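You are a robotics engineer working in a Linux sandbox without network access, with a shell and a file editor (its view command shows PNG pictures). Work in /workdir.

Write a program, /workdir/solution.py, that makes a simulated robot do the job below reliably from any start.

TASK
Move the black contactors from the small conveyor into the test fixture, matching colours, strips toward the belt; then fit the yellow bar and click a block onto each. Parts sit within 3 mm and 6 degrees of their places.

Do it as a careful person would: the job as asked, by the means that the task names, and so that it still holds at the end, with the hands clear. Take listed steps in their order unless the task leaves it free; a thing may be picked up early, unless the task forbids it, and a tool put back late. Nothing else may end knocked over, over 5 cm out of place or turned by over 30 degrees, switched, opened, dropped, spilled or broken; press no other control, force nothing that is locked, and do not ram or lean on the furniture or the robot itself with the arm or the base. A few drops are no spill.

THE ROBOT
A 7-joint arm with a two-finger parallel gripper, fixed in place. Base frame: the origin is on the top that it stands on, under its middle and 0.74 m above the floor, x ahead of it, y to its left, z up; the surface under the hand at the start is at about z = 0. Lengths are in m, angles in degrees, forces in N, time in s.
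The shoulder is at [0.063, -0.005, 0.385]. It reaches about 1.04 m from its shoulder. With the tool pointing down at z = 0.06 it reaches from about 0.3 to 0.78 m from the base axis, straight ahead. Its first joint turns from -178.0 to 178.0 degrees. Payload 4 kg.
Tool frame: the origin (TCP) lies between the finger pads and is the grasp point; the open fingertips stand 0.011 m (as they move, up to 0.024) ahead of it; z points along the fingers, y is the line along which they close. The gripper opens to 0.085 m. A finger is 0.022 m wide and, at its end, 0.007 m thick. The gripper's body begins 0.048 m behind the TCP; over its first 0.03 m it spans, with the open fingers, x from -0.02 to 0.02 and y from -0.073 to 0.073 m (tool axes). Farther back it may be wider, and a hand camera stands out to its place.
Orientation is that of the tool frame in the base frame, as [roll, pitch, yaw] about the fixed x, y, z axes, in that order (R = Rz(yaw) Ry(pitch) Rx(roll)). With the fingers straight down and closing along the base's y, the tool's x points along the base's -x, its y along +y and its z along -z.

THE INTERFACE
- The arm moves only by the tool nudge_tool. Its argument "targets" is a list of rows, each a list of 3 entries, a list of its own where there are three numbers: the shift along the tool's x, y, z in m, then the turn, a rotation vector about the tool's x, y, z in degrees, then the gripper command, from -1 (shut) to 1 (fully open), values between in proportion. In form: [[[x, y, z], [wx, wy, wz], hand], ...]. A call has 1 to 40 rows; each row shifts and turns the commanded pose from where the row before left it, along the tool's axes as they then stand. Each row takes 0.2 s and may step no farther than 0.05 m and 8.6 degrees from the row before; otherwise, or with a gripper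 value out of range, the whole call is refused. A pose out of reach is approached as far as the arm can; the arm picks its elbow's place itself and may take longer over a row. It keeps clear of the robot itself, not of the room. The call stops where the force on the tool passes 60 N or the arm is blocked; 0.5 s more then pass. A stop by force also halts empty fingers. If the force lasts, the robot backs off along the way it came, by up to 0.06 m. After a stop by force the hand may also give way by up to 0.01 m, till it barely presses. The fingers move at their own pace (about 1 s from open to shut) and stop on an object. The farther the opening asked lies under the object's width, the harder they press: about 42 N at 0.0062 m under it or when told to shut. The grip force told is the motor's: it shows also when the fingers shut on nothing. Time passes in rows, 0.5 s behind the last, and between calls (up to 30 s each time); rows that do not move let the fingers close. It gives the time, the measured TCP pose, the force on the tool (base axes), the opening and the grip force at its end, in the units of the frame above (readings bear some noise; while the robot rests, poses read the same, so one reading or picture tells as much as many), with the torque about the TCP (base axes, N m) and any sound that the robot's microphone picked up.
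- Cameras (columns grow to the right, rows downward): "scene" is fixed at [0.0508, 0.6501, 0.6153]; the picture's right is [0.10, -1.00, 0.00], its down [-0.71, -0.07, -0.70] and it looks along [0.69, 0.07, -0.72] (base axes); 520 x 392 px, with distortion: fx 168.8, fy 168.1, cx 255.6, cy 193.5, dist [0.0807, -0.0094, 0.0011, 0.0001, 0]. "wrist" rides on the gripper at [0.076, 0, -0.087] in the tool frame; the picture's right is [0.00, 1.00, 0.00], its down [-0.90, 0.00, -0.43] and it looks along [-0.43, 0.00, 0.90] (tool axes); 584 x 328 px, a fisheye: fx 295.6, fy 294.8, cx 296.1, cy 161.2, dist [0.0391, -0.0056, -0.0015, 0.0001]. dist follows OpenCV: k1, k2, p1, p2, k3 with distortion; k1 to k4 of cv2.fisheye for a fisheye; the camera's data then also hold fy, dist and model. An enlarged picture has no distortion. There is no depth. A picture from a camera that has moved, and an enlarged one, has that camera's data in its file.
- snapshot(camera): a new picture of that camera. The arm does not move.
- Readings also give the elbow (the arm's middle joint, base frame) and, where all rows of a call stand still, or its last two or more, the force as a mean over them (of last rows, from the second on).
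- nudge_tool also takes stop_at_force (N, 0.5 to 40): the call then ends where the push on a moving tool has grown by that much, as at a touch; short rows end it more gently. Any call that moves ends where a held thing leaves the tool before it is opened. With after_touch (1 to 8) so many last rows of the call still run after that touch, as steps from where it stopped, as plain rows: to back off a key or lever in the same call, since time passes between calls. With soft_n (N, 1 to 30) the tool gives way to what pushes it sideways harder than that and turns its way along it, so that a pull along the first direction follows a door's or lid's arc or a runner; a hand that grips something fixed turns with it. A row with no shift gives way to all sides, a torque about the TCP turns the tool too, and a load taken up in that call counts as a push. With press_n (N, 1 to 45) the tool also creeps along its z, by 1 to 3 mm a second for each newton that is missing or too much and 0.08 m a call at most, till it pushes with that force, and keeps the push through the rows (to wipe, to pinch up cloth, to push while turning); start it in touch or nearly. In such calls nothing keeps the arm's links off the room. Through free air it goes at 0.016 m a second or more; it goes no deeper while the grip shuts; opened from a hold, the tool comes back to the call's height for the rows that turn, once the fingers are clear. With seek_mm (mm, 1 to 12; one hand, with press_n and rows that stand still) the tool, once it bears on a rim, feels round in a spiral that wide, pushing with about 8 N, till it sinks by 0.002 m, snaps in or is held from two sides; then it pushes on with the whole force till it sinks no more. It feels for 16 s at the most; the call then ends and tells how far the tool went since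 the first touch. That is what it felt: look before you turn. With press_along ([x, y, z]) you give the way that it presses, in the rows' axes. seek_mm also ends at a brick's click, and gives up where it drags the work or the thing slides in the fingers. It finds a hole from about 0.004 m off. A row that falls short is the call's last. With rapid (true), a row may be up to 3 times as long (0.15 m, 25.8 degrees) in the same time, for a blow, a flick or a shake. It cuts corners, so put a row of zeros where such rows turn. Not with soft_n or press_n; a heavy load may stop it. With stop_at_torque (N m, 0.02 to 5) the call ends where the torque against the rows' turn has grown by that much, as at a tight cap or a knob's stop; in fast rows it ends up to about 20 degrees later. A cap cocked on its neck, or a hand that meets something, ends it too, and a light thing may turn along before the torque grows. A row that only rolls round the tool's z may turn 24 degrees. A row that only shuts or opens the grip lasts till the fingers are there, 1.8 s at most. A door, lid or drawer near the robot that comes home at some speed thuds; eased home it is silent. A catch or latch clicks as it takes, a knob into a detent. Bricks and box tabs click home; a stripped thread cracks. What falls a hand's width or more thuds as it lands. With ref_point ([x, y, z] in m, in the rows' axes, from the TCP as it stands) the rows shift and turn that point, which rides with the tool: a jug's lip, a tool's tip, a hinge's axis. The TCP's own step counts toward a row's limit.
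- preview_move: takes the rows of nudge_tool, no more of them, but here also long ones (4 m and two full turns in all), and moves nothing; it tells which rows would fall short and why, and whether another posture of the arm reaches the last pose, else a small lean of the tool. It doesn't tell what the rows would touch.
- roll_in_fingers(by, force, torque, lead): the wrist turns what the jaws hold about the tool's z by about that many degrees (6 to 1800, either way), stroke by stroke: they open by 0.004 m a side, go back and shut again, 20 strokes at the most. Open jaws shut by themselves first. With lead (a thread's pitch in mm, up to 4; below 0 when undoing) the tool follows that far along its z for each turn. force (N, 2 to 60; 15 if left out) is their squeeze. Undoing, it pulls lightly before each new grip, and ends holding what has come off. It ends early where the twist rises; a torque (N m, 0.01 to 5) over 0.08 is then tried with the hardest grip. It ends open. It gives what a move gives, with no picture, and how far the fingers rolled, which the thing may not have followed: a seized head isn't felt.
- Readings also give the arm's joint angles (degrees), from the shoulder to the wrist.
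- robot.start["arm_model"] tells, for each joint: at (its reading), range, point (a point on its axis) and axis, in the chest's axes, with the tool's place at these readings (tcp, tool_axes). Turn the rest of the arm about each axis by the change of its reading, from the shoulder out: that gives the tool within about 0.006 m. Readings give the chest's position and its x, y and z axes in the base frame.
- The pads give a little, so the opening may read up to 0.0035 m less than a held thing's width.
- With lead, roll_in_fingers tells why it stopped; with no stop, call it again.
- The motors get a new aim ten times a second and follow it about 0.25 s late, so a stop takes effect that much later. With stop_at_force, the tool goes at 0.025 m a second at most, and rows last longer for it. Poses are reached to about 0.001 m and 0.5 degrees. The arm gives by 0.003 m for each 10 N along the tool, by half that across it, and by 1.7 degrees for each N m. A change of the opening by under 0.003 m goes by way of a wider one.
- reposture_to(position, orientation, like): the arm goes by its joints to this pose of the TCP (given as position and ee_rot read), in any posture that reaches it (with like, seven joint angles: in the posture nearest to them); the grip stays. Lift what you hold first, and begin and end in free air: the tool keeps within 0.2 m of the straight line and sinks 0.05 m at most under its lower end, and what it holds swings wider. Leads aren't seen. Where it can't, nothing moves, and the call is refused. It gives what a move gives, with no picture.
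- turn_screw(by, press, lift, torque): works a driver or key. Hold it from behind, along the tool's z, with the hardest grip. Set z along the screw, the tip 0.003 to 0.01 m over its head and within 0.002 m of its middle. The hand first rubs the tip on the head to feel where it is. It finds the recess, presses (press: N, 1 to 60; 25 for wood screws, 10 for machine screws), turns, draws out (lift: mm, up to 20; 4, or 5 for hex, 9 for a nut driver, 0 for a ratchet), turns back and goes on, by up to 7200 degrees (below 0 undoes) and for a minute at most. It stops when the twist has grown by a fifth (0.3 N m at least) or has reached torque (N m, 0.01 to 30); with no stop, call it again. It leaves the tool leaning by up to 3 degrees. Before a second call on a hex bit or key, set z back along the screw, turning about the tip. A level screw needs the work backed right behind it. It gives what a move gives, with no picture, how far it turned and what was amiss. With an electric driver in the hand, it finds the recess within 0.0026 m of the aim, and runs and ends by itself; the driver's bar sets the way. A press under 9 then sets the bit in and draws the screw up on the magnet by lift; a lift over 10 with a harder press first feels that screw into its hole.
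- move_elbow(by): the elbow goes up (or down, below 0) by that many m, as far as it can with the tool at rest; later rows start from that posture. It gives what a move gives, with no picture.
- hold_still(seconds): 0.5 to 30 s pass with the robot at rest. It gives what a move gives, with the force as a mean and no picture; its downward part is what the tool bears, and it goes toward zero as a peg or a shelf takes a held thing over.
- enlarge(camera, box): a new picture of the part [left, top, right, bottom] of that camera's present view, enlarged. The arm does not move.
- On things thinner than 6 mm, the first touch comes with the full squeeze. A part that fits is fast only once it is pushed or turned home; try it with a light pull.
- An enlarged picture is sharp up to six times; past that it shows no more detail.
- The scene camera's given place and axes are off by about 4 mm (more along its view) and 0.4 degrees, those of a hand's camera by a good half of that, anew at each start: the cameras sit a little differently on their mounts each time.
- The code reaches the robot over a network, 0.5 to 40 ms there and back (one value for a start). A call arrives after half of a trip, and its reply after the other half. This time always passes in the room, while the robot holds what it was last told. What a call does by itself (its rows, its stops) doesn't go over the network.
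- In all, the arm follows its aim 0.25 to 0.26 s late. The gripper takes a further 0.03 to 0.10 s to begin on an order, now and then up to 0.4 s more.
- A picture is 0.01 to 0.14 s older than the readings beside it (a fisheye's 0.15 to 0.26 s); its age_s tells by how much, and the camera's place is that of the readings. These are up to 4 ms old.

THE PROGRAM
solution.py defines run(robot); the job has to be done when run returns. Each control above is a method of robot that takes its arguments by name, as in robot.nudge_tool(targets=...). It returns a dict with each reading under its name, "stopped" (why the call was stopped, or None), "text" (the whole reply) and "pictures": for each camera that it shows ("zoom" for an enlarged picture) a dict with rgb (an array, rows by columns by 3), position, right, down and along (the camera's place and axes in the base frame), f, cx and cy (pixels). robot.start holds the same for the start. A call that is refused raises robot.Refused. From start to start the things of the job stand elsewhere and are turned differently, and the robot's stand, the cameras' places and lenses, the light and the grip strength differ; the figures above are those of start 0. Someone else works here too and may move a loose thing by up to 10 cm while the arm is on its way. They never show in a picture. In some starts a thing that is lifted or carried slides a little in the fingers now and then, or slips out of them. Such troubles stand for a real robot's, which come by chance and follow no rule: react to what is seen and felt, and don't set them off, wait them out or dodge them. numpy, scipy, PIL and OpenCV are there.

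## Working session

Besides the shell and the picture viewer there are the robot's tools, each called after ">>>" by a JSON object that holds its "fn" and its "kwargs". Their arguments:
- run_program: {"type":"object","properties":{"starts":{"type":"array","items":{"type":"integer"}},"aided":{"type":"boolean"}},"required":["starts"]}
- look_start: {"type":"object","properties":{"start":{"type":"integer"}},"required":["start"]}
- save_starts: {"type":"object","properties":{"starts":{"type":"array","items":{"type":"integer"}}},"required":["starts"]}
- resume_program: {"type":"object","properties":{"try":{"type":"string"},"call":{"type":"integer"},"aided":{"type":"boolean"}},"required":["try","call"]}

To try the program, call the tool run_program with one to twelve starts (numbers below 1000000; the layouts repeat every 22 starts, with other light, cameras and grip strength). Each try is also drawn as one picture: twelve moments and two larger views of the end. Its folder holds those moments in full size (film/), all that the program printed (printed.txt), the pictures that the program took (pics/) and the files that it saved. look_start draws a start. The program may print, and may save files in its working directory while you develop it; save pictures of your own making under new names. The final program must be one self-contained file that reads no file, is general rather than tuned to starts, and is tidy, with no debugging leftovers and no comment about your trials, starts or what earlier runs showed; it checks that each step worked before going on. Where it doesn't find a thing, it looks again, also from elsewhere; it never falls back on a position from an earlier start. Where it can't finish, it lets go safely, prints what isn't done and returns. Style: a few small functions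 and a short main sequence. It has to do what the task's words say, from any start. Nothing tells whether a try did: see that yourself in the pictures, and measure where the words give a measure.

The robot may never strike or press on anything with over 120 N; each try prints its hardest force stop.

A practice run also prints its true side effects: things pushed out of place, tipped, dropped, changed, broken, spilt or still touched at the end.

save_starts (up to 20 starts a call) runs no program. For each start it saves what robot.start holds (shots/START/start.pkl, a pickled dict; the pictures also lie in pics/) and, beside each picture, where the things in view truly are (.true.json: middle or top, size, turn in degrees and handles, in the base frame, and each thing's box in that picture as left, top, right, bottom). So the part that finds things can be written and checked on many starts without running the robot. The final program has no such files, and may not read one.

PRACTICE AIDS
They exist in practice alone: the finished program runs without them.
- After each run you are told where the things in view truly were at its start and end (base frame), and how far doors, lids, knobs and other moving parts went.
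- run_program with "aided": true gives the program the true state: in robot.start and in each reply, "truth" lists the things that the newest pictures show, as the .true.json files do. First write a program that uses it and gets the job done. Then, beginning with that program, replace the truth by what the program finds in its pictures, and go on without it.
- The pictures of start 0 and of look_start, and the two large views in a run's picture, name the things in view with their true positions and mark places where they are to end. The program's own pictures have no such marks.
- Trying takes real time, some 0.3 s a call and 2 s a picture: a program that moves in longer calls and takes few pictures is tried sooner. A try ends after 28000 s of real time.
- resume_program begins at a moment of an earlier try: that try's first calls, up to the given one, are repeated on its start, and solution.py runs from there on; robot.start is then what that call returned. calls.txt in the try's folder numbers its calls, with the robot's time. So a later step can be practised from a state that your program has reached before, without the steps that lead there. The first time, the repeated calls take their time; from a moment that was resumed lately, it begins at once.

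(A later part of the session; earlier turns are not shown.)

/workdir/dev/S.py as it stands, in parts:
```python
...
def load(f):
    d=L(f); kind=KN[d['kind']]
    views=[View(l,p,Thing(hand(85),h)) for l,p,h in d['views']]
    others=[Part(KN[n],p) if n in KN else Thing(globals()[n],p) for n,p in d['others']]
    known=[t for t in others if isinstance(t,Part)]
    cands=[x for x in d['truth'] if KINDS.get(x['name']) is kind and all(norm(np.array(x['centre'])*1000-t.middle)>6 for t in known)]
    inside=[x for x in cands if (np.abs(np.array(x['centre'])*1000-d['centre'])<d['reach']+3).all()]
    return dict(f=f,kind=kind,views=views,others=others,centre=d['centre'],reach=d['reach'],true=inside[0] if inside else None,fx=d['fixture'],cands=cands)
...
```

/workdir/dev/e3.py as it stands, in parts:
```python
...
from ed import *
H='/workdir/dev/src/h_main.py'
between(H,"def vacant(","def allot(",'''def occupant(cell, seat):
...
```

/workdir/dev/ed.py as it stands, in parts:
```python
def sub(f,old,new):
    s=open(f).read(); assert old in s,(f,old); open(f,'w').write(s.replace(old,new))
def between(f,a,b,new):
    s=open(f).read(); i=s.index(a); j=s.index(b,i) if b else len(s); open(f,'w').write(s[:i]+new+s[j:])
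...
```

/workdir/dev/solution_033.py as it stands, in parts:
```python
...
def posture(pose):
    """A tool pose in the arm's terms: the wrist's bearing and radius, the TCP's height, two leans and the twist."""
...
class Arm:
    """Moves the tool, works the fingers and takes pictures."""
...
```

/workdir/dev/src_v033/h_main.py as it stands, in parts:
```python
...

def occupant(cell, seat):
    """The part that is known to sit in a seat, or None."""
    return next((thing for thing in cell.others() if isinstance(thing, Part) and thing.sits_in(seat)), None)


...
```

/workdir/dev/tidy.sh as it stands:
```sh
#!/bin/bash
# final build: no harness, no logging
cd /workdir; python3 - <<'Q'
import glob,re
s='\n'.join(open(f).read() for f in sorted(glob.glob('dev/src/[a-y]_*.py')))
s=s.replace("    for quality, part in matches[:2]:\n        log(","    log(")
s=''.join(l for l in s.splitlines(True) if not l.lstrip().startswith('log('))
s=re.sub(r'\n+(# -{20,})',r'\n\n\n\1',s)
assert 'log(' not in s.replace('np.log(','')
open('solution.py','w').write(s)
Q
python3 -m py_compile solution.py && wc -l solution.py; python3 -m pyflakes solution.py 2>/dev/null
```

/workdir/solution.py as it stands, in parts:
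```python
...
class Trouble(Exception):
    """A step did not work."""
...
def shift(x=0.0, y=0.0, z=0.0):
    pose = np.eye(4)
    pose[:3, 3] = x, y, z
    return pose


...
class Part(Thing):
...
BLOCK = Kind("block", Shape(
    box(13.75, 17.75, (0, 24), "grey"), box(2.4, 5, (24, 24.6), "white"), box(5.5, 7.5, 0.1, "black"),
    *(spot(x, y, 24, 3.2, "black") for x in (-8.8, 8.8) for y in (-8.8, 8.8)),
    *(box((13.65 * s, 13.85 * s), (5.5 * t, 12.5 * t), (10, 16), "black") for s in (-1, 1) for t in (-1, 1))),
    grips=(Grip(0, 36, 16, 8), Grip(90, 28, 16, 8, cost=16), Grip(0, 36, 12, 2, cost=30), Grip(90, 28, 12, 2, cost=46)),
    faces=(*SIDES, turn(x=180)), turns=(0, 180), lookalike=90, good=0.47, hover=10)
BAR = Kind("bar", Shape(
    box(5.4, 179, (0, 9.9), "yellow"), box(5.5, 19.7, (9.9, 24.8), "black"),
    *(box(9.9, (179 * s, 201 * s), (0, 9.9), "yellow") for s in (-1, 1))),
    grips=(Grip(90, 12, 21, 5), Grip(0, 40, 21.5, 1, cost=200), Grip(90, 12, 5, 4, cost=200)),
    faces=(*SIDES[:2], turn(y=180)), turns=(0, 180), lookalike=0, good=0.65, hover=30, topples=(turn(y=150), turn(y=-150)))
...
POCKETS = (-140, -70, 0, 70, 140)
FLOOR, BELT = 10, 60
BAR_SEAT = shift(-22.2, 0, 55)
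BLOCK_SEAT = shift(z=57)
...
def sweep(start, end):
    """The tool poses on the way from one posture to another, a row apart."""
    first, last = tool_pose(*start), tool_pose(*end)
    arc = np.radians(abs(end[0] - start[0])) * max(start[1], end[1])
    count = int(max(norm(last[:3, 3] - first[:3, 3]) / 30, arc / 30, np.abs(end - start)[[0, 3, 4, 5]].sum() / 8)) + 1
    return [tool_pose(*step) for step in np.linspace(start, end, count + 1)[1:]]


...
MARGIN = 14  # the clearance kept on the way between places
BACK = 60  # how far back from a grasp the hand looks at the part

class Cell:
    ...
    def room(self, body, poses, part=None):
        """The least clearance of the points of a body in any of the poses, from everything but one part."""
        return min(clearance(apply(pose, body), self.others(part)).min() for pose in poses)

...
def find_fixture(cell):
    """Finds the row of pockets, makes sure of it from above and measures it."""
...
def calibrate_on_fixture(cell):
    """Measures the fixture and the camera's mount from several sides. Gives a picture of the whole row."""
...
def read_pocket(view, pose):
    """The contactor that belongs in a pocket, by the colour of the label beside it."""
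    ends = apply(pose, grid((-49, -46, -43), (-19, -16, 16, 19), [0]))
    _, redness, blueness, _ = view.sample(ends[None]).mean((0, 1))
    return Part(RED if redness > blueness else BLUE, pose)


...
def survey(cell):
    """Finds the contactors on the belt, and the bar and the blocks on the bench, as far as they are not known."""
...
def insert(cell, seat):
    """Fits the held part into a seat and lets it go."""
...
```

>>> {"fn": "run_program", "kwargs": {"starts": [232], "aided": true}}

```text
start 232: the program ran to its end; ended at 64 s after 35 calls; force stops 0; side effects: none; picture: runs/036_start232/film.png
truly, at the start (base frame, m): low volt contactor middle [0.42, 0.341, 0.091], turned -89.0 degrees; mini contactor middle [0.419, 0.433, 0.091], turned -83.0 degrees; low volt contactor middle [0.42, 0.505, 0.091], turned 91.0 degrees; mini contactor middle [0.42, 0.587, 0.091], turned -89.0 degrees; mini contactor middle [0.416, 0.68, 0.091], turned 92.0 degrees; clamping bar middle [0.141, 0.568, 0.013], turned -105.0 degrees; auxiliary block middle [0.134, 0.311, 0.012], turned -76.0 degrees; auxiliary block middle [0.171, 0.248, 0.012], turned -110.0 degrees; auxiliary block middle [0.202, 0.307, 0.012], turned -35.0 degrees; auxiliary block middle [0.359, 0.272, 0.012], turned -83.0 degrees; auxiliary block middle [0.301, 0.288, 0.012], turned -100.0 degrees
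truly, at the end (base frame, m): low volt contactor middle [0.42, 0.341, 0.091], turned -89.0 degrees; mini contactor middle [0.419, 0.433, 0.091], turned -83.0 degrees; low volt contactor middle [0.42, 0.505, 0.091], turned 91.0 degrees; mini contactor middle [0.42, 0.587, 0.091], turned -89.0 degrees; mini contactor middle [0.416, 0.68, 0.091], turned 92.0 degrees; clamping bar middle [0.141, 0.568, 0.013], turned -105.0 degrees; auxiliary block middle [0.134, 0.311, 0.012], turned -76.0 degrees; auxiliary block middle [0.171, 0.248, 0.012], turned -110.0 degrees; auxiliary block middle [0.202, 0.307, 0.012], turned -35.0 degrees; auxiliary block middle [0.359, 0.272, 0.012], turned -83.0 degrees; auxiliary block middle [0.301, 0.288, 0.012], turned -100.0 degrees; magnet core middle [0.205, -0.082, 0.015], turned -94.0 degrees; copper coil middle [0.28, -0.082, 0.012], turned -85.0 degrees
88, 0.1991, 0.7543] None
to 96 460 270 [96.0, 459.0, 270.0, 0.0, -0.0, 0.0] [91.4, 28.5, -6.6, 95.7, 3.8, 55.9, -3.2] [0.0586, 0.2026, 0.7539] None
to 102 460 270 [102.0, 461.0, 270.0, -0.0, -0.0, 0.0] [91.9, 29.4, -14.6, 95.2, 8.6, 56.4, -7.6] [0.0583, 0.201, 0.7533] None
to 108 460 270 [108.0, 459.0, 270.0, 0.0, -0.0, -0.0] [94.2, 30.0, -20.3, 95.3, 11.9, 56.8, -10.8] [0.0517, 0.2074, 0.75] None
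to 116 460 270 [108.0, 459.0, 270.0, 0.0, -0.0, -0.0] [94.2, 30.0, -20.3, 95.3, 11.9, 56.8, -10.8] [0.0517, 0.2074, 0.75] stopped in row 1: the arm was blocked (arm near the robot's body); the commanded pose is n
to 80 460 270 [80.0, 460.0, 270.0, 0.0, 0.0, 0.0] [71.2, 29.1, -12.5, 95.4, 7.1, 56.3, -6.2] [0.1301, 0.1914, 0.7545] None
to 80 560 90 [80.0, 558.0, 91.0, -0.0, -0.0, -0.0] [74.8, 55.2, -9.1, 81.8, 11.0, 43.7, -8.1] [0.1546, 0.3335, 0.6271] None
to 90 560 90 [90.0, 559.0, 88.0, -0.0, 0.0, -0.0] [84.1, 55.6, -10.8, 81.6, 13.0, 44.0, -9.5] [0.102, 0.3466, 0.6239] None
to 96 560 90 [96.0, 561.0, 90.0, 0.0, 0.0, -0.0] [89.3, 55.8, -11.9, 81.3, 14.0, 44.5, -10.2] [0.0702, 0.3453, 0.6188] None
to 102 560 90 [102.0, 560.0, 91.0, -0.0, 0.0, 0.0] [95.0, 55.8, -12.8, 81.3, 15.4, 44.7, -11.0] [0.0363, 0.3431, 0.6229] None
to 108 560 90 [108.0, 561.0, 91.0, 0.0, 0.0, -0.0] [100.3, 55.9, -13.7, 81.3, 16.2, 44.8, -12.2] [0.0017, 0.3429, 0.6219] None
to 116 560 90 [116.0, 560.0, 89.0, 0.0, -0.0, -0.0] [108.3, 56.0, -13.9, 81.3, 16.3, 44.6, -12.0] [-0.0447, 0.3346, 0.6197] None
to 80 560 90 [80.0, 562.0, 91.0, 0.0, -0.0, 1.0] [75.1, 55.4, -8.8, 81.0, 10.3, 44.2, -6.9] [0.1527, 0.3329, 0.6235] None
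to 80 300 90 [80.0, 300.0, 130.0, -0.0, 0.0, -0.0] [75.1, 31.8, -6.3, 133.6, 12.6, 15.1, -12.8] [0.1214, 0.2125, 0.7445] None
to 90 300 90 [90.0, 299.0, 130.0, 0.0, 0.0, 0.0] [84.2, 31.9, -7.1, 133.7, 14.4, 15.1, -14.0] [0.0892, 0.2225, 0.7446] None
to 96 300 90 [96.0, 301.0, 130.0, 0.0, -0.0, -0.0] [90.1, 32.0, -7.5, 133.4, 15.2, 15.3, -15.3] [0.0664, 0.2183, 0.7416] None
to 102 300 90 [102.0, 300.0, 130.0, -0.0, 0.0, -0.0] [95.7, 31.9, -8.0, 133.5, 16.2, 15.5, -16.2] [0.0427, 0.2206, 0.7437] None
to 108 300 90 [108.0, 301.0, 130.0, -0.0, 0.0, -0.0] [97.0, 32.7, -14.4, 133.1, 27.7, 16.9, -28.0] [0.0377, 0.2278, 0.7406] None
to 116 300 90 [116.0, 300.0, 130.0, -0.0, 0.0, 0.0] [96.5, 34.9, -26.1, 132.9, 45.0, 21.0, -45.2] [0.0412, 0.2378, 0.7312] None
to 80 300 90 [80.0, 300.0, 129.0, 0.0, -0.0, -0.0] [64.2, 33.8, -20.4, 133.3, 37.6, 18.1, -37.9] [0.1656, 0.2057, 0.7352] None
```

```bash
cd /workdir && cp dev/solution_033.py solution.py; ls runs | tail -4; head -22 runs/036_start232/printed.txt | cut -c1-330
```

```text
034_start236
034_start237
034_start239
036_start232
start [100.0, 466.0, 271.0, -0.0, -0.0, 80.0] [93.6, 29.4, -9.1, 94.1, 5.3, 56.9, 75.5] [0.055, 0.2083, 0.7523] None
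up every row is in reach
swing every row is in reach
swing+up every row is in reach
twist every row is in reach
down every row is in reach
rest [100.0, 466.0, 271.0, -0.0, -0.0, 80.0] [93.6, 29.4, -9.1, 94.1, 5.3, 56.9, 75.5] [0.055, 0.2083, 0.7523] None
swing [84.0, 466.0, 271.0, -0.0, -0.0, 80.0] [81.0, 29.1, -4.0, 94.2, 2.3, 56.7, 78.1] [0.0969, 0.2006, 0.7521] None
to 80 370 90 [80.0, 370.0, 91.0, 0.0, -0.0, 0.0] [87.4, 41.4, 10.6, 121.9, -22.7, 18.5, 22.3] [0.0766, 0.2795, 0.698] None
to 90 370 90 [90.0, 369.0, 89.0, -0.0, -0.0, -0.0] [96.4, 41.6, 9.3, 122.1, -20.7, 17.7, 20.2] [0.0382, 0.2776, 0.6974] None
to 96 370 90 [96.0, 373.0, 91.0, 0.0, 0.0, -0.0] [102.3, 41.5, 9.2, 121.4, -19.2, 18.9, 18.7] [0.0062, 0.2725, 0.6989] None
to 102 370 90 [102.0, 367.0, 90.0, 0.0, -0.0, 0.0] [107.4, 41.4, 7.8, 122.3, -18.1, 16.9, 18.0] [-0.0171, 0.2707, 0.7023] None
to 108 370 90 [108.0, 372.0, 91.0, -0.0, 1.0, -0.0] [114.4, 41.5, 8.7, 121.5, -17.4, 18.6, 16.8] [-0.0471, 0.2583, 0.6983] None
to 116 370 90 [116.0, 370.0, 89.0, 0.0, -0.0, -0.0] [121.8, 41.6, 8.6, 122.0, -19.9, 17.6, 19.4] [-0.0839, 0.2425, 0.6978] None
to 80 370 90 [80.0, 371.0, 90.0, 0.0, -0.0, 1.0] [88.0, 41.7, 11.7, 121.9, -25.4, 18.6, 25.3] [0.0747, 0.2805, 0.6985] None
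to 80 460 270 [80.0, 459.0, 270.0, 0.0, -0.0, -0.0] [96.2, 29.2, 24.2, 96.5, -13.8, 57.3, 12.6] [0.0441, 0.2064, 0.7532] None
to 90 460 270 [90.0, 461.0, 270.0, 0.0, 0.0, -0.0] [91.9, 28.3, 3.1, 95.6, -1.8, 56.2, 1.7] [0.0588, 0.1991, 0.7543] None
to 96 460 270 [96.0, 459.0, 270.0, 0.0, -0.0, 0.0] [91.4, 28.5, -6.6, 95.7, 3.8, 55.9, -3.2] [0.0586, 0.2026, 0.7539] None
to 102 460 270 [102.0, 461.0, 270.0, -0.0, -0.0, 0.0] [91.9, 29.4, -14.6, 95.2, 8.6, 56.4, -7.6] [0.0583, 0.201, 0.7533] None
to 108 460 270 [108.0, 459.0, 270.0, 0.0, -0.0, -0.0] [94.2, 30.0, -20.3, 95.3, 11.9, 56.8, -10.8] [0.0517, 0.2074, 0.75] None
to 116 460 270 [108.0, 459.0, 270.0, 0.0, -0.0, -0.0] [94.2, 30.0, -20.3, 95.3, 11.9, 56.8, -10.8] [0.0517, 0.2074, 0.75] stopped in row 1: the arm was blocked (arm near the robot's body); the commanded pose is n
to 80 460 270 [80.0, 460.0, 270.0, 0.0, 0.0, 0.0] [71.2, 29.1, -12.5, 95.4, 7.1, 56.3, -6.2] [0.1301, 0.1914, 0.7545] None
```

View /workdir/runs/036_start232/film.png

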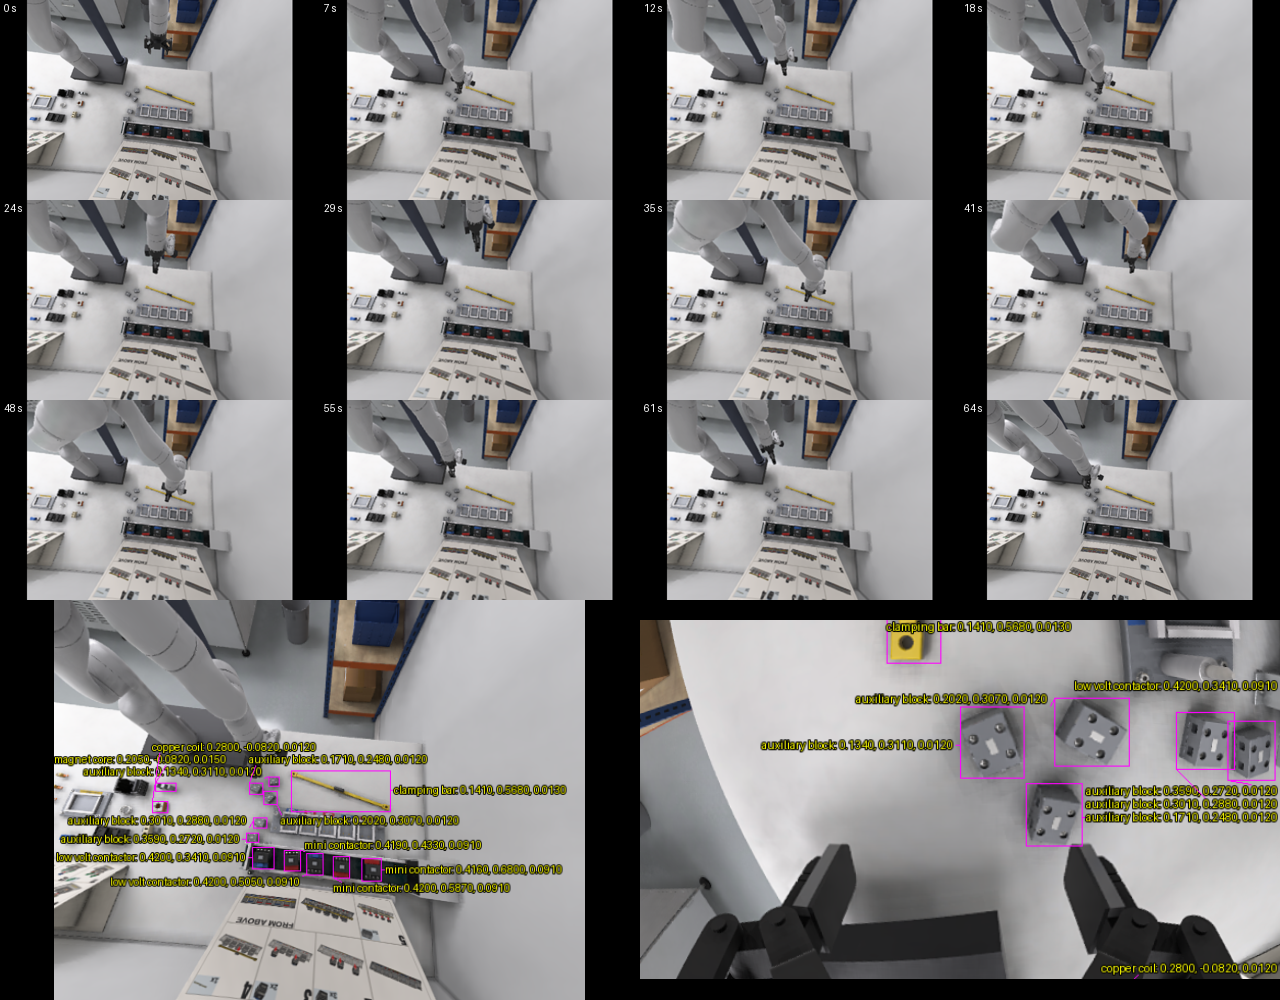

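```bash
cd /workdir && python3 - <<'P'
import glob,re,ast,numpy as np
out=[]
for f in sorted(glob.glob('runs/03[12]_*/joints.txt')+glob.glob('runs/02[346]_*/joints.txt')):
    best=None
    for l in open(f):
        L=[ast.literal_eval(x) for x in re.findall(r'\[[^\]]*\]',l)]
        if len(L)<3: continue
        p,j=L[0],L[2]
        if int(l.split()[0])>3 and (best is None or j[0]>best[0]): best=(j[0],j[1],j[2],p,l.split()[0])
    out.append((best,f.split('/')[1]))
for o in sorted(out,key=lambda o:-o[0][0])[:10]: print(o)
P
```

```text
((141.0, 78.1, 53.2, [0.1276, 0.4615, 0.0758], '350'), '026_start66')
((122.1, 70.2, 1.0, [-0.0395, 0.5163, 0.0755], '216'), '026_start69')
((109.8, 41.3, -11.7, [-0.0698, 0.2506, 0.2331], '540'), '031_start70')
((104.6, 81.3, 60.2, [0.3809, 0.3492, 0.0891], '584'), '026_start68')
((98.6, 31.1, 12.9, [0.0559, 0.4948, 0.2888], '210'), '031_start77')
((96.6, 48.9, 27.1, [0.1457, 0.5096, 0.13], '129'), '023_start44')
((96.3, 70.5, 43.2, [0.3772, 0.3566, 0.0884], '265'), '031_start72')
((95.6, 42.1, 11.5, [0.0768, 0.3733, 0.0883], '166'), '024_start55')
((92.4, 58.7, 44.0, [0.2606, 0.4685, 0.0803], '10'), '032_start113')
((92.2, 59.4, 45.2, [0.2674, 0.4696, 0.0811], '10'), '032_start119')
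```

```bash
cd /workdir && cat dev/ed.py; ls dev/src; grep -n "MARGIN = \|def travel" -r dev/src; sed -n '/def travel/,/def view(/p' dev/src/e_*.py; sed -n '/^def run/,$p' dev/src/h_main.py
```

```text
def sub(f,old,new):
    s=open(f).read(); assert old in s,(f,old); open(f,'w').write(s.replace(old,new))
def between(f,a,b,new):
    s=open(f).read(); i=s.index(a); j=s.index(b,i) if b else len(s); open(f,'w').write(s[:i]+new+s[j:])
A,B,C,D,E,F,G,Z=[f'/workdir/dev/src/{n}.py' for n in 'a_geometry b_shapes c_vision d_arm e_cell f_survey g_skills z_dev'.split()]
a_geometry.py
b_shapes.py
c_vision.py
d_arm.py
e_cell.py
f_survey.py
g_skills.py
h_main.py
z_dev.py
dev/src/e_cell.py:4:MARGIN = 14  # the clearance kept on the way between places
dev/src/e_cell.py:46:    def travel(self, goal):
    def travel(self, goal):
        """Rises as far as needed, swings over to the goal and comes down to it."""
        arm = self.arm
        body = hand(round(arm.gap)).skin
        if self.held:
            body = np.vstack([body, apply(self.in_hand, self.held.shape.skin)])
        start, end = posture(arm.pose), posture(goal)
        roll = arm.reading["joint angles"][6]
        start[5] = roll + wrap(start[5] - roll)
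        routes = []
        for height in max(start[2], end[2]) + np.arange(0, 200, 15):
            up, over = (np.r_[corner[:2], height, corner[3:]] for corner in (start, end))
            room = self.room(body, [tool_pose(*up), *sweep(up, over)], self.held)
            routes.append((room, up, over))
            if room >= MARGIN:
                break
        room, up, over = max(routes, key=lambda route: route[0])
        if room < 3:
            raise Trouble("there is no free way for the hand")
        legs = sweep(start, up), sweep(up, over), sweep(over, end)
        if not arm.follow([pose for leg in legs for pose in (*leg, leg[-1])]):
            raise Trouble(f"the arm was stopped: {arm.reading['stopped']}")

    def view(self, target, distance, facing, points=None):
def run(robot):
    cell = Cell(robot)
    steps = ["loading the contactors", "fitting the bar", "clicking on the blocks", "the final check"]
    try:
        find_fixture(cell)
        view = calibrate_on_fixture(cell)
        pockets = [read_pocket(view, cell.fixture @ shift(0, y, FLOOR)) for y in POCKETS]
        posts = [Part(BAR, cell.fixture @ BAR_SEAT)]
        tops = [Part(BLOCK, pocket.pose @ BLOCK_SEAT) for pocket in pockets]
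        survey(cell)
        for seats in pockets, posts, tops:
            complete(cell, seats)
            print(f"Done: {steps.pop(0)}.")
        inspect(cell, posts + tops)
        print(f"Done: {steps.pop(0)}.")
    except (Trouble, robot.Refused) as trouble:
        print(f"Not done: {', '.join(steps)} ({trouble}).")
    withdraw(cell)
```

>>> {"fn": "save_starts", "kwargs": {"starts": [300,301,302,303,304,305,306,307,308,309,310,311,312,313,314,315,316,317,318,319]}}

```text
shots/300: start.pkl, pics/000_scene.true.json, pics/000_wrist.true.json
shots/301: start.pkl, pics/000_scene.true.json, pics/000_wrist.true.json
shots/302: start.pkl, pics/000_scene.true.json, pics/000_wrist.true.json
shots/303: start.pkl, pics/000_scene.true.json, pics/000_wrist.true.json
shots/304: start.pkl, pics/000_scene.true.json, pics/000_wrist.true.json
shots/305: start.pkl, pics/000_scene.true.json, pics/000_wrist.true.json
shots/306: start.pkl, pics/000_scene.true.json, pics/000_wrist.true.json
shots/307: start.pkl, pics/000_scene.true.json, pics/000_wrist.true.json
shots/308: start.pkl, pics/000_scene.true.json, pics/000_wrist.true.json
shots/309: start.pkl, pics/000_scene.true.json, pics/000_wrist.true.json
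shots/310: start.pkl, pics/000_scene.true.json, pics/000_wrist.true.json
shots/311: start.pkl, pics/000_scene.true.json, pics/000_wrist.true.json
shots/312: start.pkl, pics/000_scene.true.json, pics/000_wrist.true.json
shots/313: start.pkl, pics/000_scene.true.json, pics/000_wrist.true.json
shots/314: start.pkl, pics/000_scene.true.json, pics/000_wrist.true.json
shots/315: start.pkl, pics/000_scene.true.json, pics/000_wrist.true.json
shots/316: start.pkl, pics/000_scene.true.json, pics/000_wrist.true.json
shots/317: start.pkl, pics/000_scene.true.json, pics/000_wrist.true.json
shots/318: start.pkl, pics/000_scene.true.json, pics/000_wrist.true.json
shots/319: start.pkl, pics/000_scene.true.json, pics/000_wrist.true.json
```

>>> {"fn": "save_starts", "kwargs": {"starts": [320,321,322,323,324,325,326,327,328,329,330,331,332,333,334,335,336,337,338,339]}}

```text
shots/320: start.pkl, pics/000_scene.true.json, pics/000_wrist.true.json
shots/321: start.pkl, pics/000_scene.true.json, pics/000_wrist.true.json
shots/322: start.pkl, pics/000_scene.true.json, pics/000_wrist.true.json
shots/323: start.pkl, pics/000_scene.true.json, pics/000_wrist.true.json
shots/324: start.pkl, pics/000_scene.true.json, pics/000_wrist.true.json
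shots/325: start.pkl, pics/000_scene.true.json, pics/000_wrist.true.json
shots/326: start.pkl, pics/000_scene.true.json, pics/000_wrist.true.json
shots/327: start.pkl, pics/000_scene.true.json, pics/000_wrist.true.json
shots/328: start.pkl, pics/000_scene.true.json, pics/000_wrist.true.json
shots/329: start.pkl, pics/000_scene.true.json, pics/000_wrist.true.json
shots/330: start.pkl, pics/000_scene.true.json, pics/000_wrist.true.json
shots/331: start.pkl, pics/000_scene.true.json, pics/000_wrist.true.json
shots/332: start.pkl, pics/000_scene.true.json, pics/000_wrist.true.json
shots/333: start.pkl, pics/000_scene.true.json, pics/000_wrist.true.json
shots/334: start.pkl, pics/000_scene.true.json, pics/000_wrist.true.json
shots/335: start.pkl, pics/000_scene.true.json, pics/000_wrist.true.json
shots/336: start.pkl, pics/000_scene.true.json, pics/000_wrist.true.json
shots/337: start.pkl, pics/000_scene.true.json, pics/000_wrist.true.json
shots/338: start.pkl, pics/000_scene.true.json, pics/000_wrist.true.json
shots/339: start.pkl, pics/000_scene.true.json, pics/000_wrist.true.json
```

>>> {"fn": "save_starts", "kwargs": {"starts": [340,341,342,343,344,345,346,347,348,349,350,351,352,353,354,355,356,357,358,359]}}

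```text
shots/340: start.pkl, pics/000_scene.true.json, pics/000_wrist.true.json
shots/341: start.pkl, pics/000_scene.true.json, pics/000_wrist.true.json
shots/342: start.pkl, pics/000_scene.true.json, pics/000_wrist.true.json
shots/343: start.pkl, pics/000_scene.true.json, pics/000_wrist.true.json
shots/344: start.pkl, pics/000_scene.true.json, pics/000_wrist.true.json
shots/345: start.pkl, pics/000_scene.true.json, pics/000_wrist.true.json
shots/346: start.pkl, pics/000_scene.true.json, pics/000_wrist.true.json
shots/347: start.pkl, pics/000_scene.true.json, pics/000_wrist.true.json
shots/348: start.pkl, pics/000_scene.true.json, pics/000_wrist.true.json
shots/349: start.pkl, pics/000_scene.true.json, pics/000_wrist.true.json
shots/350: start.pkl, pics/000_scene.true.json, pics/000_wrist.true.json
shots/351: start.pkl, pics/000_scene.true.json, pics/000_wrist.true.json
shots/352: start.pkl, pics/000_scene.true.json, pics/000_wrist.true.json
shots/353: start.pkl, pics/000_scene.true.json, pics/000_wrist.true.json
shots/354: start.pkl, pics/000_scene.true.json, pics/000_wrist.true.json
shots/355: start.pkl, pics/000_scene.true.json, pics/000_wrist.true.json
shots/356: start.pkl, pics/000_scene.true.json, pics/000_wrist.true.json
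shots/357: start.pkl, pics/000_scene.true.json, pics/000_wrist.true.json
shots/358: start.pkl, pics/000_scene.true.json, pics/000_wrist.true.json
shots/359: start.pkl, pics/000_scene.true.json, pics/000_wrist.true.json
```

>>> {"fn": "save_starts", "kwargs": {"starts": [360,361,362,363,364,365,366,367,368,369,370,371,372,373,374,375,376,377,378,379]}}

```text
shots/360: start.pkl, pics/000_scene.true.json, pics/000_wrist.true.json
shots/361: start.pkl, pics/000_scene.true.json, pics/000_wrist.true.json
shots/362: start.pkl, pics/000_scene.true.json, pics/000_wrist.true.json
shots/363: start.pkl, pics/000_scene.true.json, pics/000_wrist.true.json
shots/364: start.pkl, pics/000_scene.true.json, pics/000_wrist.true.json
shots/365: start.pkl, pics/000_scene.true.json, pics/000_wrist.true.json
shots/366: start.pkl, pics/000_scene.true.json, pics/000_wrist.true.json
shots/367: start.pkl, pics/000_scene.true.json, pics/000_wrist.true.json
shots/368: start.pkl, pics/000_scene.true.json, pics/000_wrist.true.json
shots/369: start.pkl, pics/000_scene.true.json, pics/000_wrist.true.json
shots/370: start.pkl, pics/000_scene.true.json, pics/000_wrist.true.json
shots/371: start.pkl, pics/000_scene.true.json, pics/000_wrist.true.json
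shots/372: start.pkl, pics/000_scene.true.json, pics/000_wrist.true.json
shots/373: start.pkl, pics/000_scene.true.json, pics/000_wrist.true.json
shots/374: start.pkl, pics/000_scene.true.json, pics/000_wrist.true.json
shots/375: start.pkl, pics/000_scene.true.json, pics/000_wrist.true.json
shots/376: start.pkl, pics/000_scene.true.json, pics/000_wrist.true.json
shots/377: start.pkl, pics/000_scene.true.json, pics/000_wrist.true.json
shots/378: start.pkl, pics/000_scene.true.json, pics/000_wrist.true.json
shots/379: start.pkl, pics/000_scene.true.json, pics/000_wrist.true.json
```

```bash
cd /workdir && export OMP_NUM_THREADS=1 && python3 - <<'P'
import pickle,glob,numpy as np,types
import importlib.util
sp=importlib.util.spec_from_file_location('S','dev/solution_033.py'); S=importlib.util.module_from_spec(sp); import sys; sys.modules['S']=S; sp.loader.exec_module(S)
rows=[]
for k in range(300,380):
    s=pickle.load(open(f'shots/{k}/start.pkl','rb'))
    a=S.Arm(types.SimpleNamespace(start=s)); p=S.posture(a.pose); j=s['joint angles']
    rows.append((k,k%22,*p[[0,1,2,5]].round(),*j, round(s['pictures']['wrist']['rgb'].mean()), round(s['pictures']['wrist']['f'])))
R=np.array(rows)
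names='k lay az rad z twist j1 j2 j3 j4 j5 j6 j7 bright f'.split()
for c in (2,3,4,8,10,12,13,14):
    o=np.argsort(R[:,c]); print(names[c],'low',[(int(R[i,0]),R[i,c]) for i in o[:4]],'high',[(int(R[i,0]),R[i,c]) for i in o[::-1][:6]])
print(names)
for r in sorted(rows,key=lambda r:-r[2])[:8]: print([float(x) for x in r])
P
```

```text
az low [(366, np.float64(-79.0)), (314, np.float64(-37.0)), (300, np.float64(-36.0)), (370, np.float64(-31.0))] high [(350, np.float64(102.0)), (378, np.float64(101.0)), (357, np.float64(95.0)), (351, np.float64(95.0)), (333, np.float64(93.0)), (329, np.float64(92.0))]
rad low [(339, np.float64(360.0)), (349, np.float64(365.0)), (368, np.float64(365.0)), (301, np.float64(369.0))] high [(300, np.float64(548.0)), (372, np.float64(530.0)), (376, np.float64(521.0)), (341, np.float64(520.0)), (327, np.float64(517.0)), (342, np.float64(516.0))]
z low [(329, np.float64(268.0)), (369, np.float64(268.0)), (349, np.float64(271.0)), (345, np.float64(273.0))] high [(316, np.float64(378.0)), (313, np.float64(378.0)), (338, np.float64(378.0)), (362, np.float64(378.0)), (331, np.float64(377.0)), (347, np.float64(376.0))]
j3 low [(316, np.float64(-68.2)), (362, np.float64(-66.1)), (339, np.float64(-60.0)), (321, np.float64(-56.1))] high [(358, np.float64(51.5)), (340, np.float64(51.4)), (344, np.float64(49.0)), (305, np.float64(47.1)), (322, np.float64(46.9)), (376, np.float64(45.8))]
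j5 low [(358, np.float64(-30.2)), (376, np.float64(-29.4)), (345, np.float64(-27.6)), (327, np.float64(-25.7))] high [(318, np.float64(34.7)), (362, np.float64(34.5)), (321, np.float64(31.8)), (359, np.float64(30.2)), (316, np.float64(28.3)), (356, np.float64(27.3))]
j7 low [(322, np.float64(-154.8)), (340, np.float64(-154.5)), (305, np.float64(-152.8)), (376, np.float64(-146.2))] high [(347, np.float64(151.9)), (318, np.float64(151.8)), (313, np.float64(150.8)), (338, np.float64(149.0)), (359, np.float64(146.1)), (343, np.float64(144.3))]
bright low [(303, np.float64(87.0)), (314, np.float64(97.0)), (373, np.float64(97.0)), (363, np.float64(98.0))] high [(313, np.float64(167.0)), (336, np.float64(158.0)), (351, np.float64(157.0)), (338, np.float64(155.0)), (371, np.float64(152.0)), (316, np.float64(150.0))]
f low [(300, np.float64(296.0)), (301, np.float64(296.0)), (302, np.float64(296.0)), (303, np.float64(296.0))] high [(379, np.float64(296.0)), (378, np.float64(296.0)), (377, np.float64(296.0)), (376, np.float64(296.0)), (375, np.float64(296.0)), (374, np.float64(296.0))]
['k', 'lay', 'az', 'rad', 'z', 'twist', 'j1', 'j2', 'j3', 'j4', 'j5', 'j6', 'j7', 'bright', 'f']
[350.0, 20.0, 102.0, 453.0, 291.0, 78.0, 96.4, 26.3, -7.9, 95.1, 4.1, 58.9, 74.4, 122.0, 296.0]
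[378.0, 4.0, 101.0, 428.0, 339.0, 79.0, 96.5, 20.1, -6.4, 94.9, 2.4, 65.2, 76.5, 129.0, 296.0]
[351.0, 21.0, 95.0, 461.0, 316.0, 85.0, 89.7, 25.5, -7.1, 91.0, 3.4, 63.7, 82.4, 157.0, 296.0]
[357.0, 5.0, 95.0, 461.0, 286.0, 85.0, 90.1, 27.7, -7.5, 93.8, 4.1, 58.8, 81.2, 148.0, 296.0]
[333.0, 3.0, 93.0, 459.0, 301.0, 87.0, 87.9, 26.4, -7.7, 92.8, 3.9, 61.1, 83.3, 124.0, 296.0]
[329.0, 21.0, 92.0, 443.0, 268.0, 88.0, 85.3, 27.1, -9.8, 98.9, 5.5, 54.5, 82.7, 113.0, 296.0]
[335.0, 5.0, 89.0, 432.0, 285.0, 91.0, 82.0, 24.5, -10.2, 99.5, 5.0, 56.4, 86.0, 139.0, 296.0]
[324.0, 16.0, 85.0, 464.0, 329.0, 95.0, 80.4, 25.1, -6.4, 89.0, 3.0, 66.1, 92.6, 115.0, 296.0]
```

```bash
cd /workdir && python3 - <<'P'
import sys; sys.path.insert(0,'dev')
from ed import *
H='/workdir/dev/src/h_main.py'
sub(E,'''BACK = 60  #''','''MAST = 90  # the bearing beyond which the raised arm nears the mast on its stand
BACK = 60  #''')
sub(E,'''        """Rises as far as needed, swings over to the goal and comes down to it."""''',
'''        """Turns away from the mast, rises as far as needed, swings over to the goal and comes down to it."""''')
sub(E,'''        routes = []
        for height''','''        legs, routes, forward = [], [], np.r_[MAST - 10, start[1:]]
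        if start[0] > MAST and self.room(body, sweep(start, forward), self.held) >= MARGIN:
            legs, start = [sweep(start, forward)], forward
        for height''')
sub(E,'''        legs = sweep(start, up), sweep(up, over), sweep(over, end)''','''        legs += sweep(start, up), sweep(up, over), sweep(over, end)''')
sub(H,'''def occupant(cell, seat):''','''def prepare(cell):
    """Finds the fixture and the parts. Gives the seats of the contactors, of the bar and of the blocks."""
    for _ in range(3):
        try:
            find_fixture(cell)
            view = calibrate_on_fixture(cell)
            survey(cell)
        except Trouble as trouble:
            print(f"Trying again: {trouble}.")
            continue
        pockets = [read_pocket(view, cell.fixture @ shift(0, y, FLOOR)) for y in POCKETS]
        return pockets, [Part(BAR, cell.fixture @ BAR_SEAT)], [Part(BLOCK, pocket.pose @ BLOCK_SEAT) for pocket in pockets]
    raise Trouble("the workplace could not be surveyed")


def occupant(cell, seat):''')
between(H,'''        find_fixture(cell)
        view = calibrate_on_fixture(cell)
        pockets = [read''','''        for seats in pockets, posts, tops:''','''        pockets, posts, tops = prepare(cell)
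''')
P
bash dev/tidy.sh && diff dev/solution_033.py solution.py
```

```text
1287 solution.py
```

```bash
cd /workdir && diff dev/solution_033.py solution.py
```

```text
698a699
> MAST = 90  # the bearing beyond which the raised arm nears the mast on its stand
741c742
<         """Rises as far as needed, swings over to the goal and comes down to it."""
---
>         """Turns away from the mast, rises as far as needed, swings over to the goal and comes down to it."""
749c750,752
<         routes = []
---
>         legs, routes, forward = [], [], np.r_[MAST - 10, start[1:]]
>         if start[0] > MAST and self.room(body, sweep(start, forward), self.held) >= MARGIN:
>             legs, start = [sweep(start, forward)], forward
759c762
<         legs = sweep(start, up), sweep(up, over), sweep(over, end)
---
>         legs += sweep(start, up), sweep(up, over), sweep(over, end)
1159a1163,1177
> def prepare(cell):
>     """Finds the fixture and the parts. Gives the seats of the contactors, of the bar and of the blocks."""
>     for _ in range(3):
>         try:
>             find_fixture(cell)
>             view = calibrate_on_fixture(cell)
>             survey(cell)
>         except Trouble as trouble:
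>             print(f"Trying again: {trouble}.")
>             continue
>         pockets = [read_pocket(view, cell.fixture @ shift(0, y, FLOOR)) for y in POCKETS]
>         return pockets, [Part(BAR, cell.fixture @ BAR_SEAT)], [Part(BLOCK, pocket.pose @ BLOCK_SEAT) for pocket in pockets]
>     raise Trouble("the workplace could not be surveyed")
> 
> 
1261,1266c1279
<         find_fixture(cell)
<         view = calibrate_on_fixture(cell)
<         pockets = [read_pocket(view, cell.fixture @ shift(0, y, FLOOR)) for y in POCKETS]
<         posts = [Part(BAR, cell.fixture @ BAR_SEAT)]
<         tops = [Part(BLOCK, pocket.pose @ BLOCK_SEAT) for pocket in pockets]
<         survey(cell)
---
>         pockets, posts, tops = prepare(cell)
```

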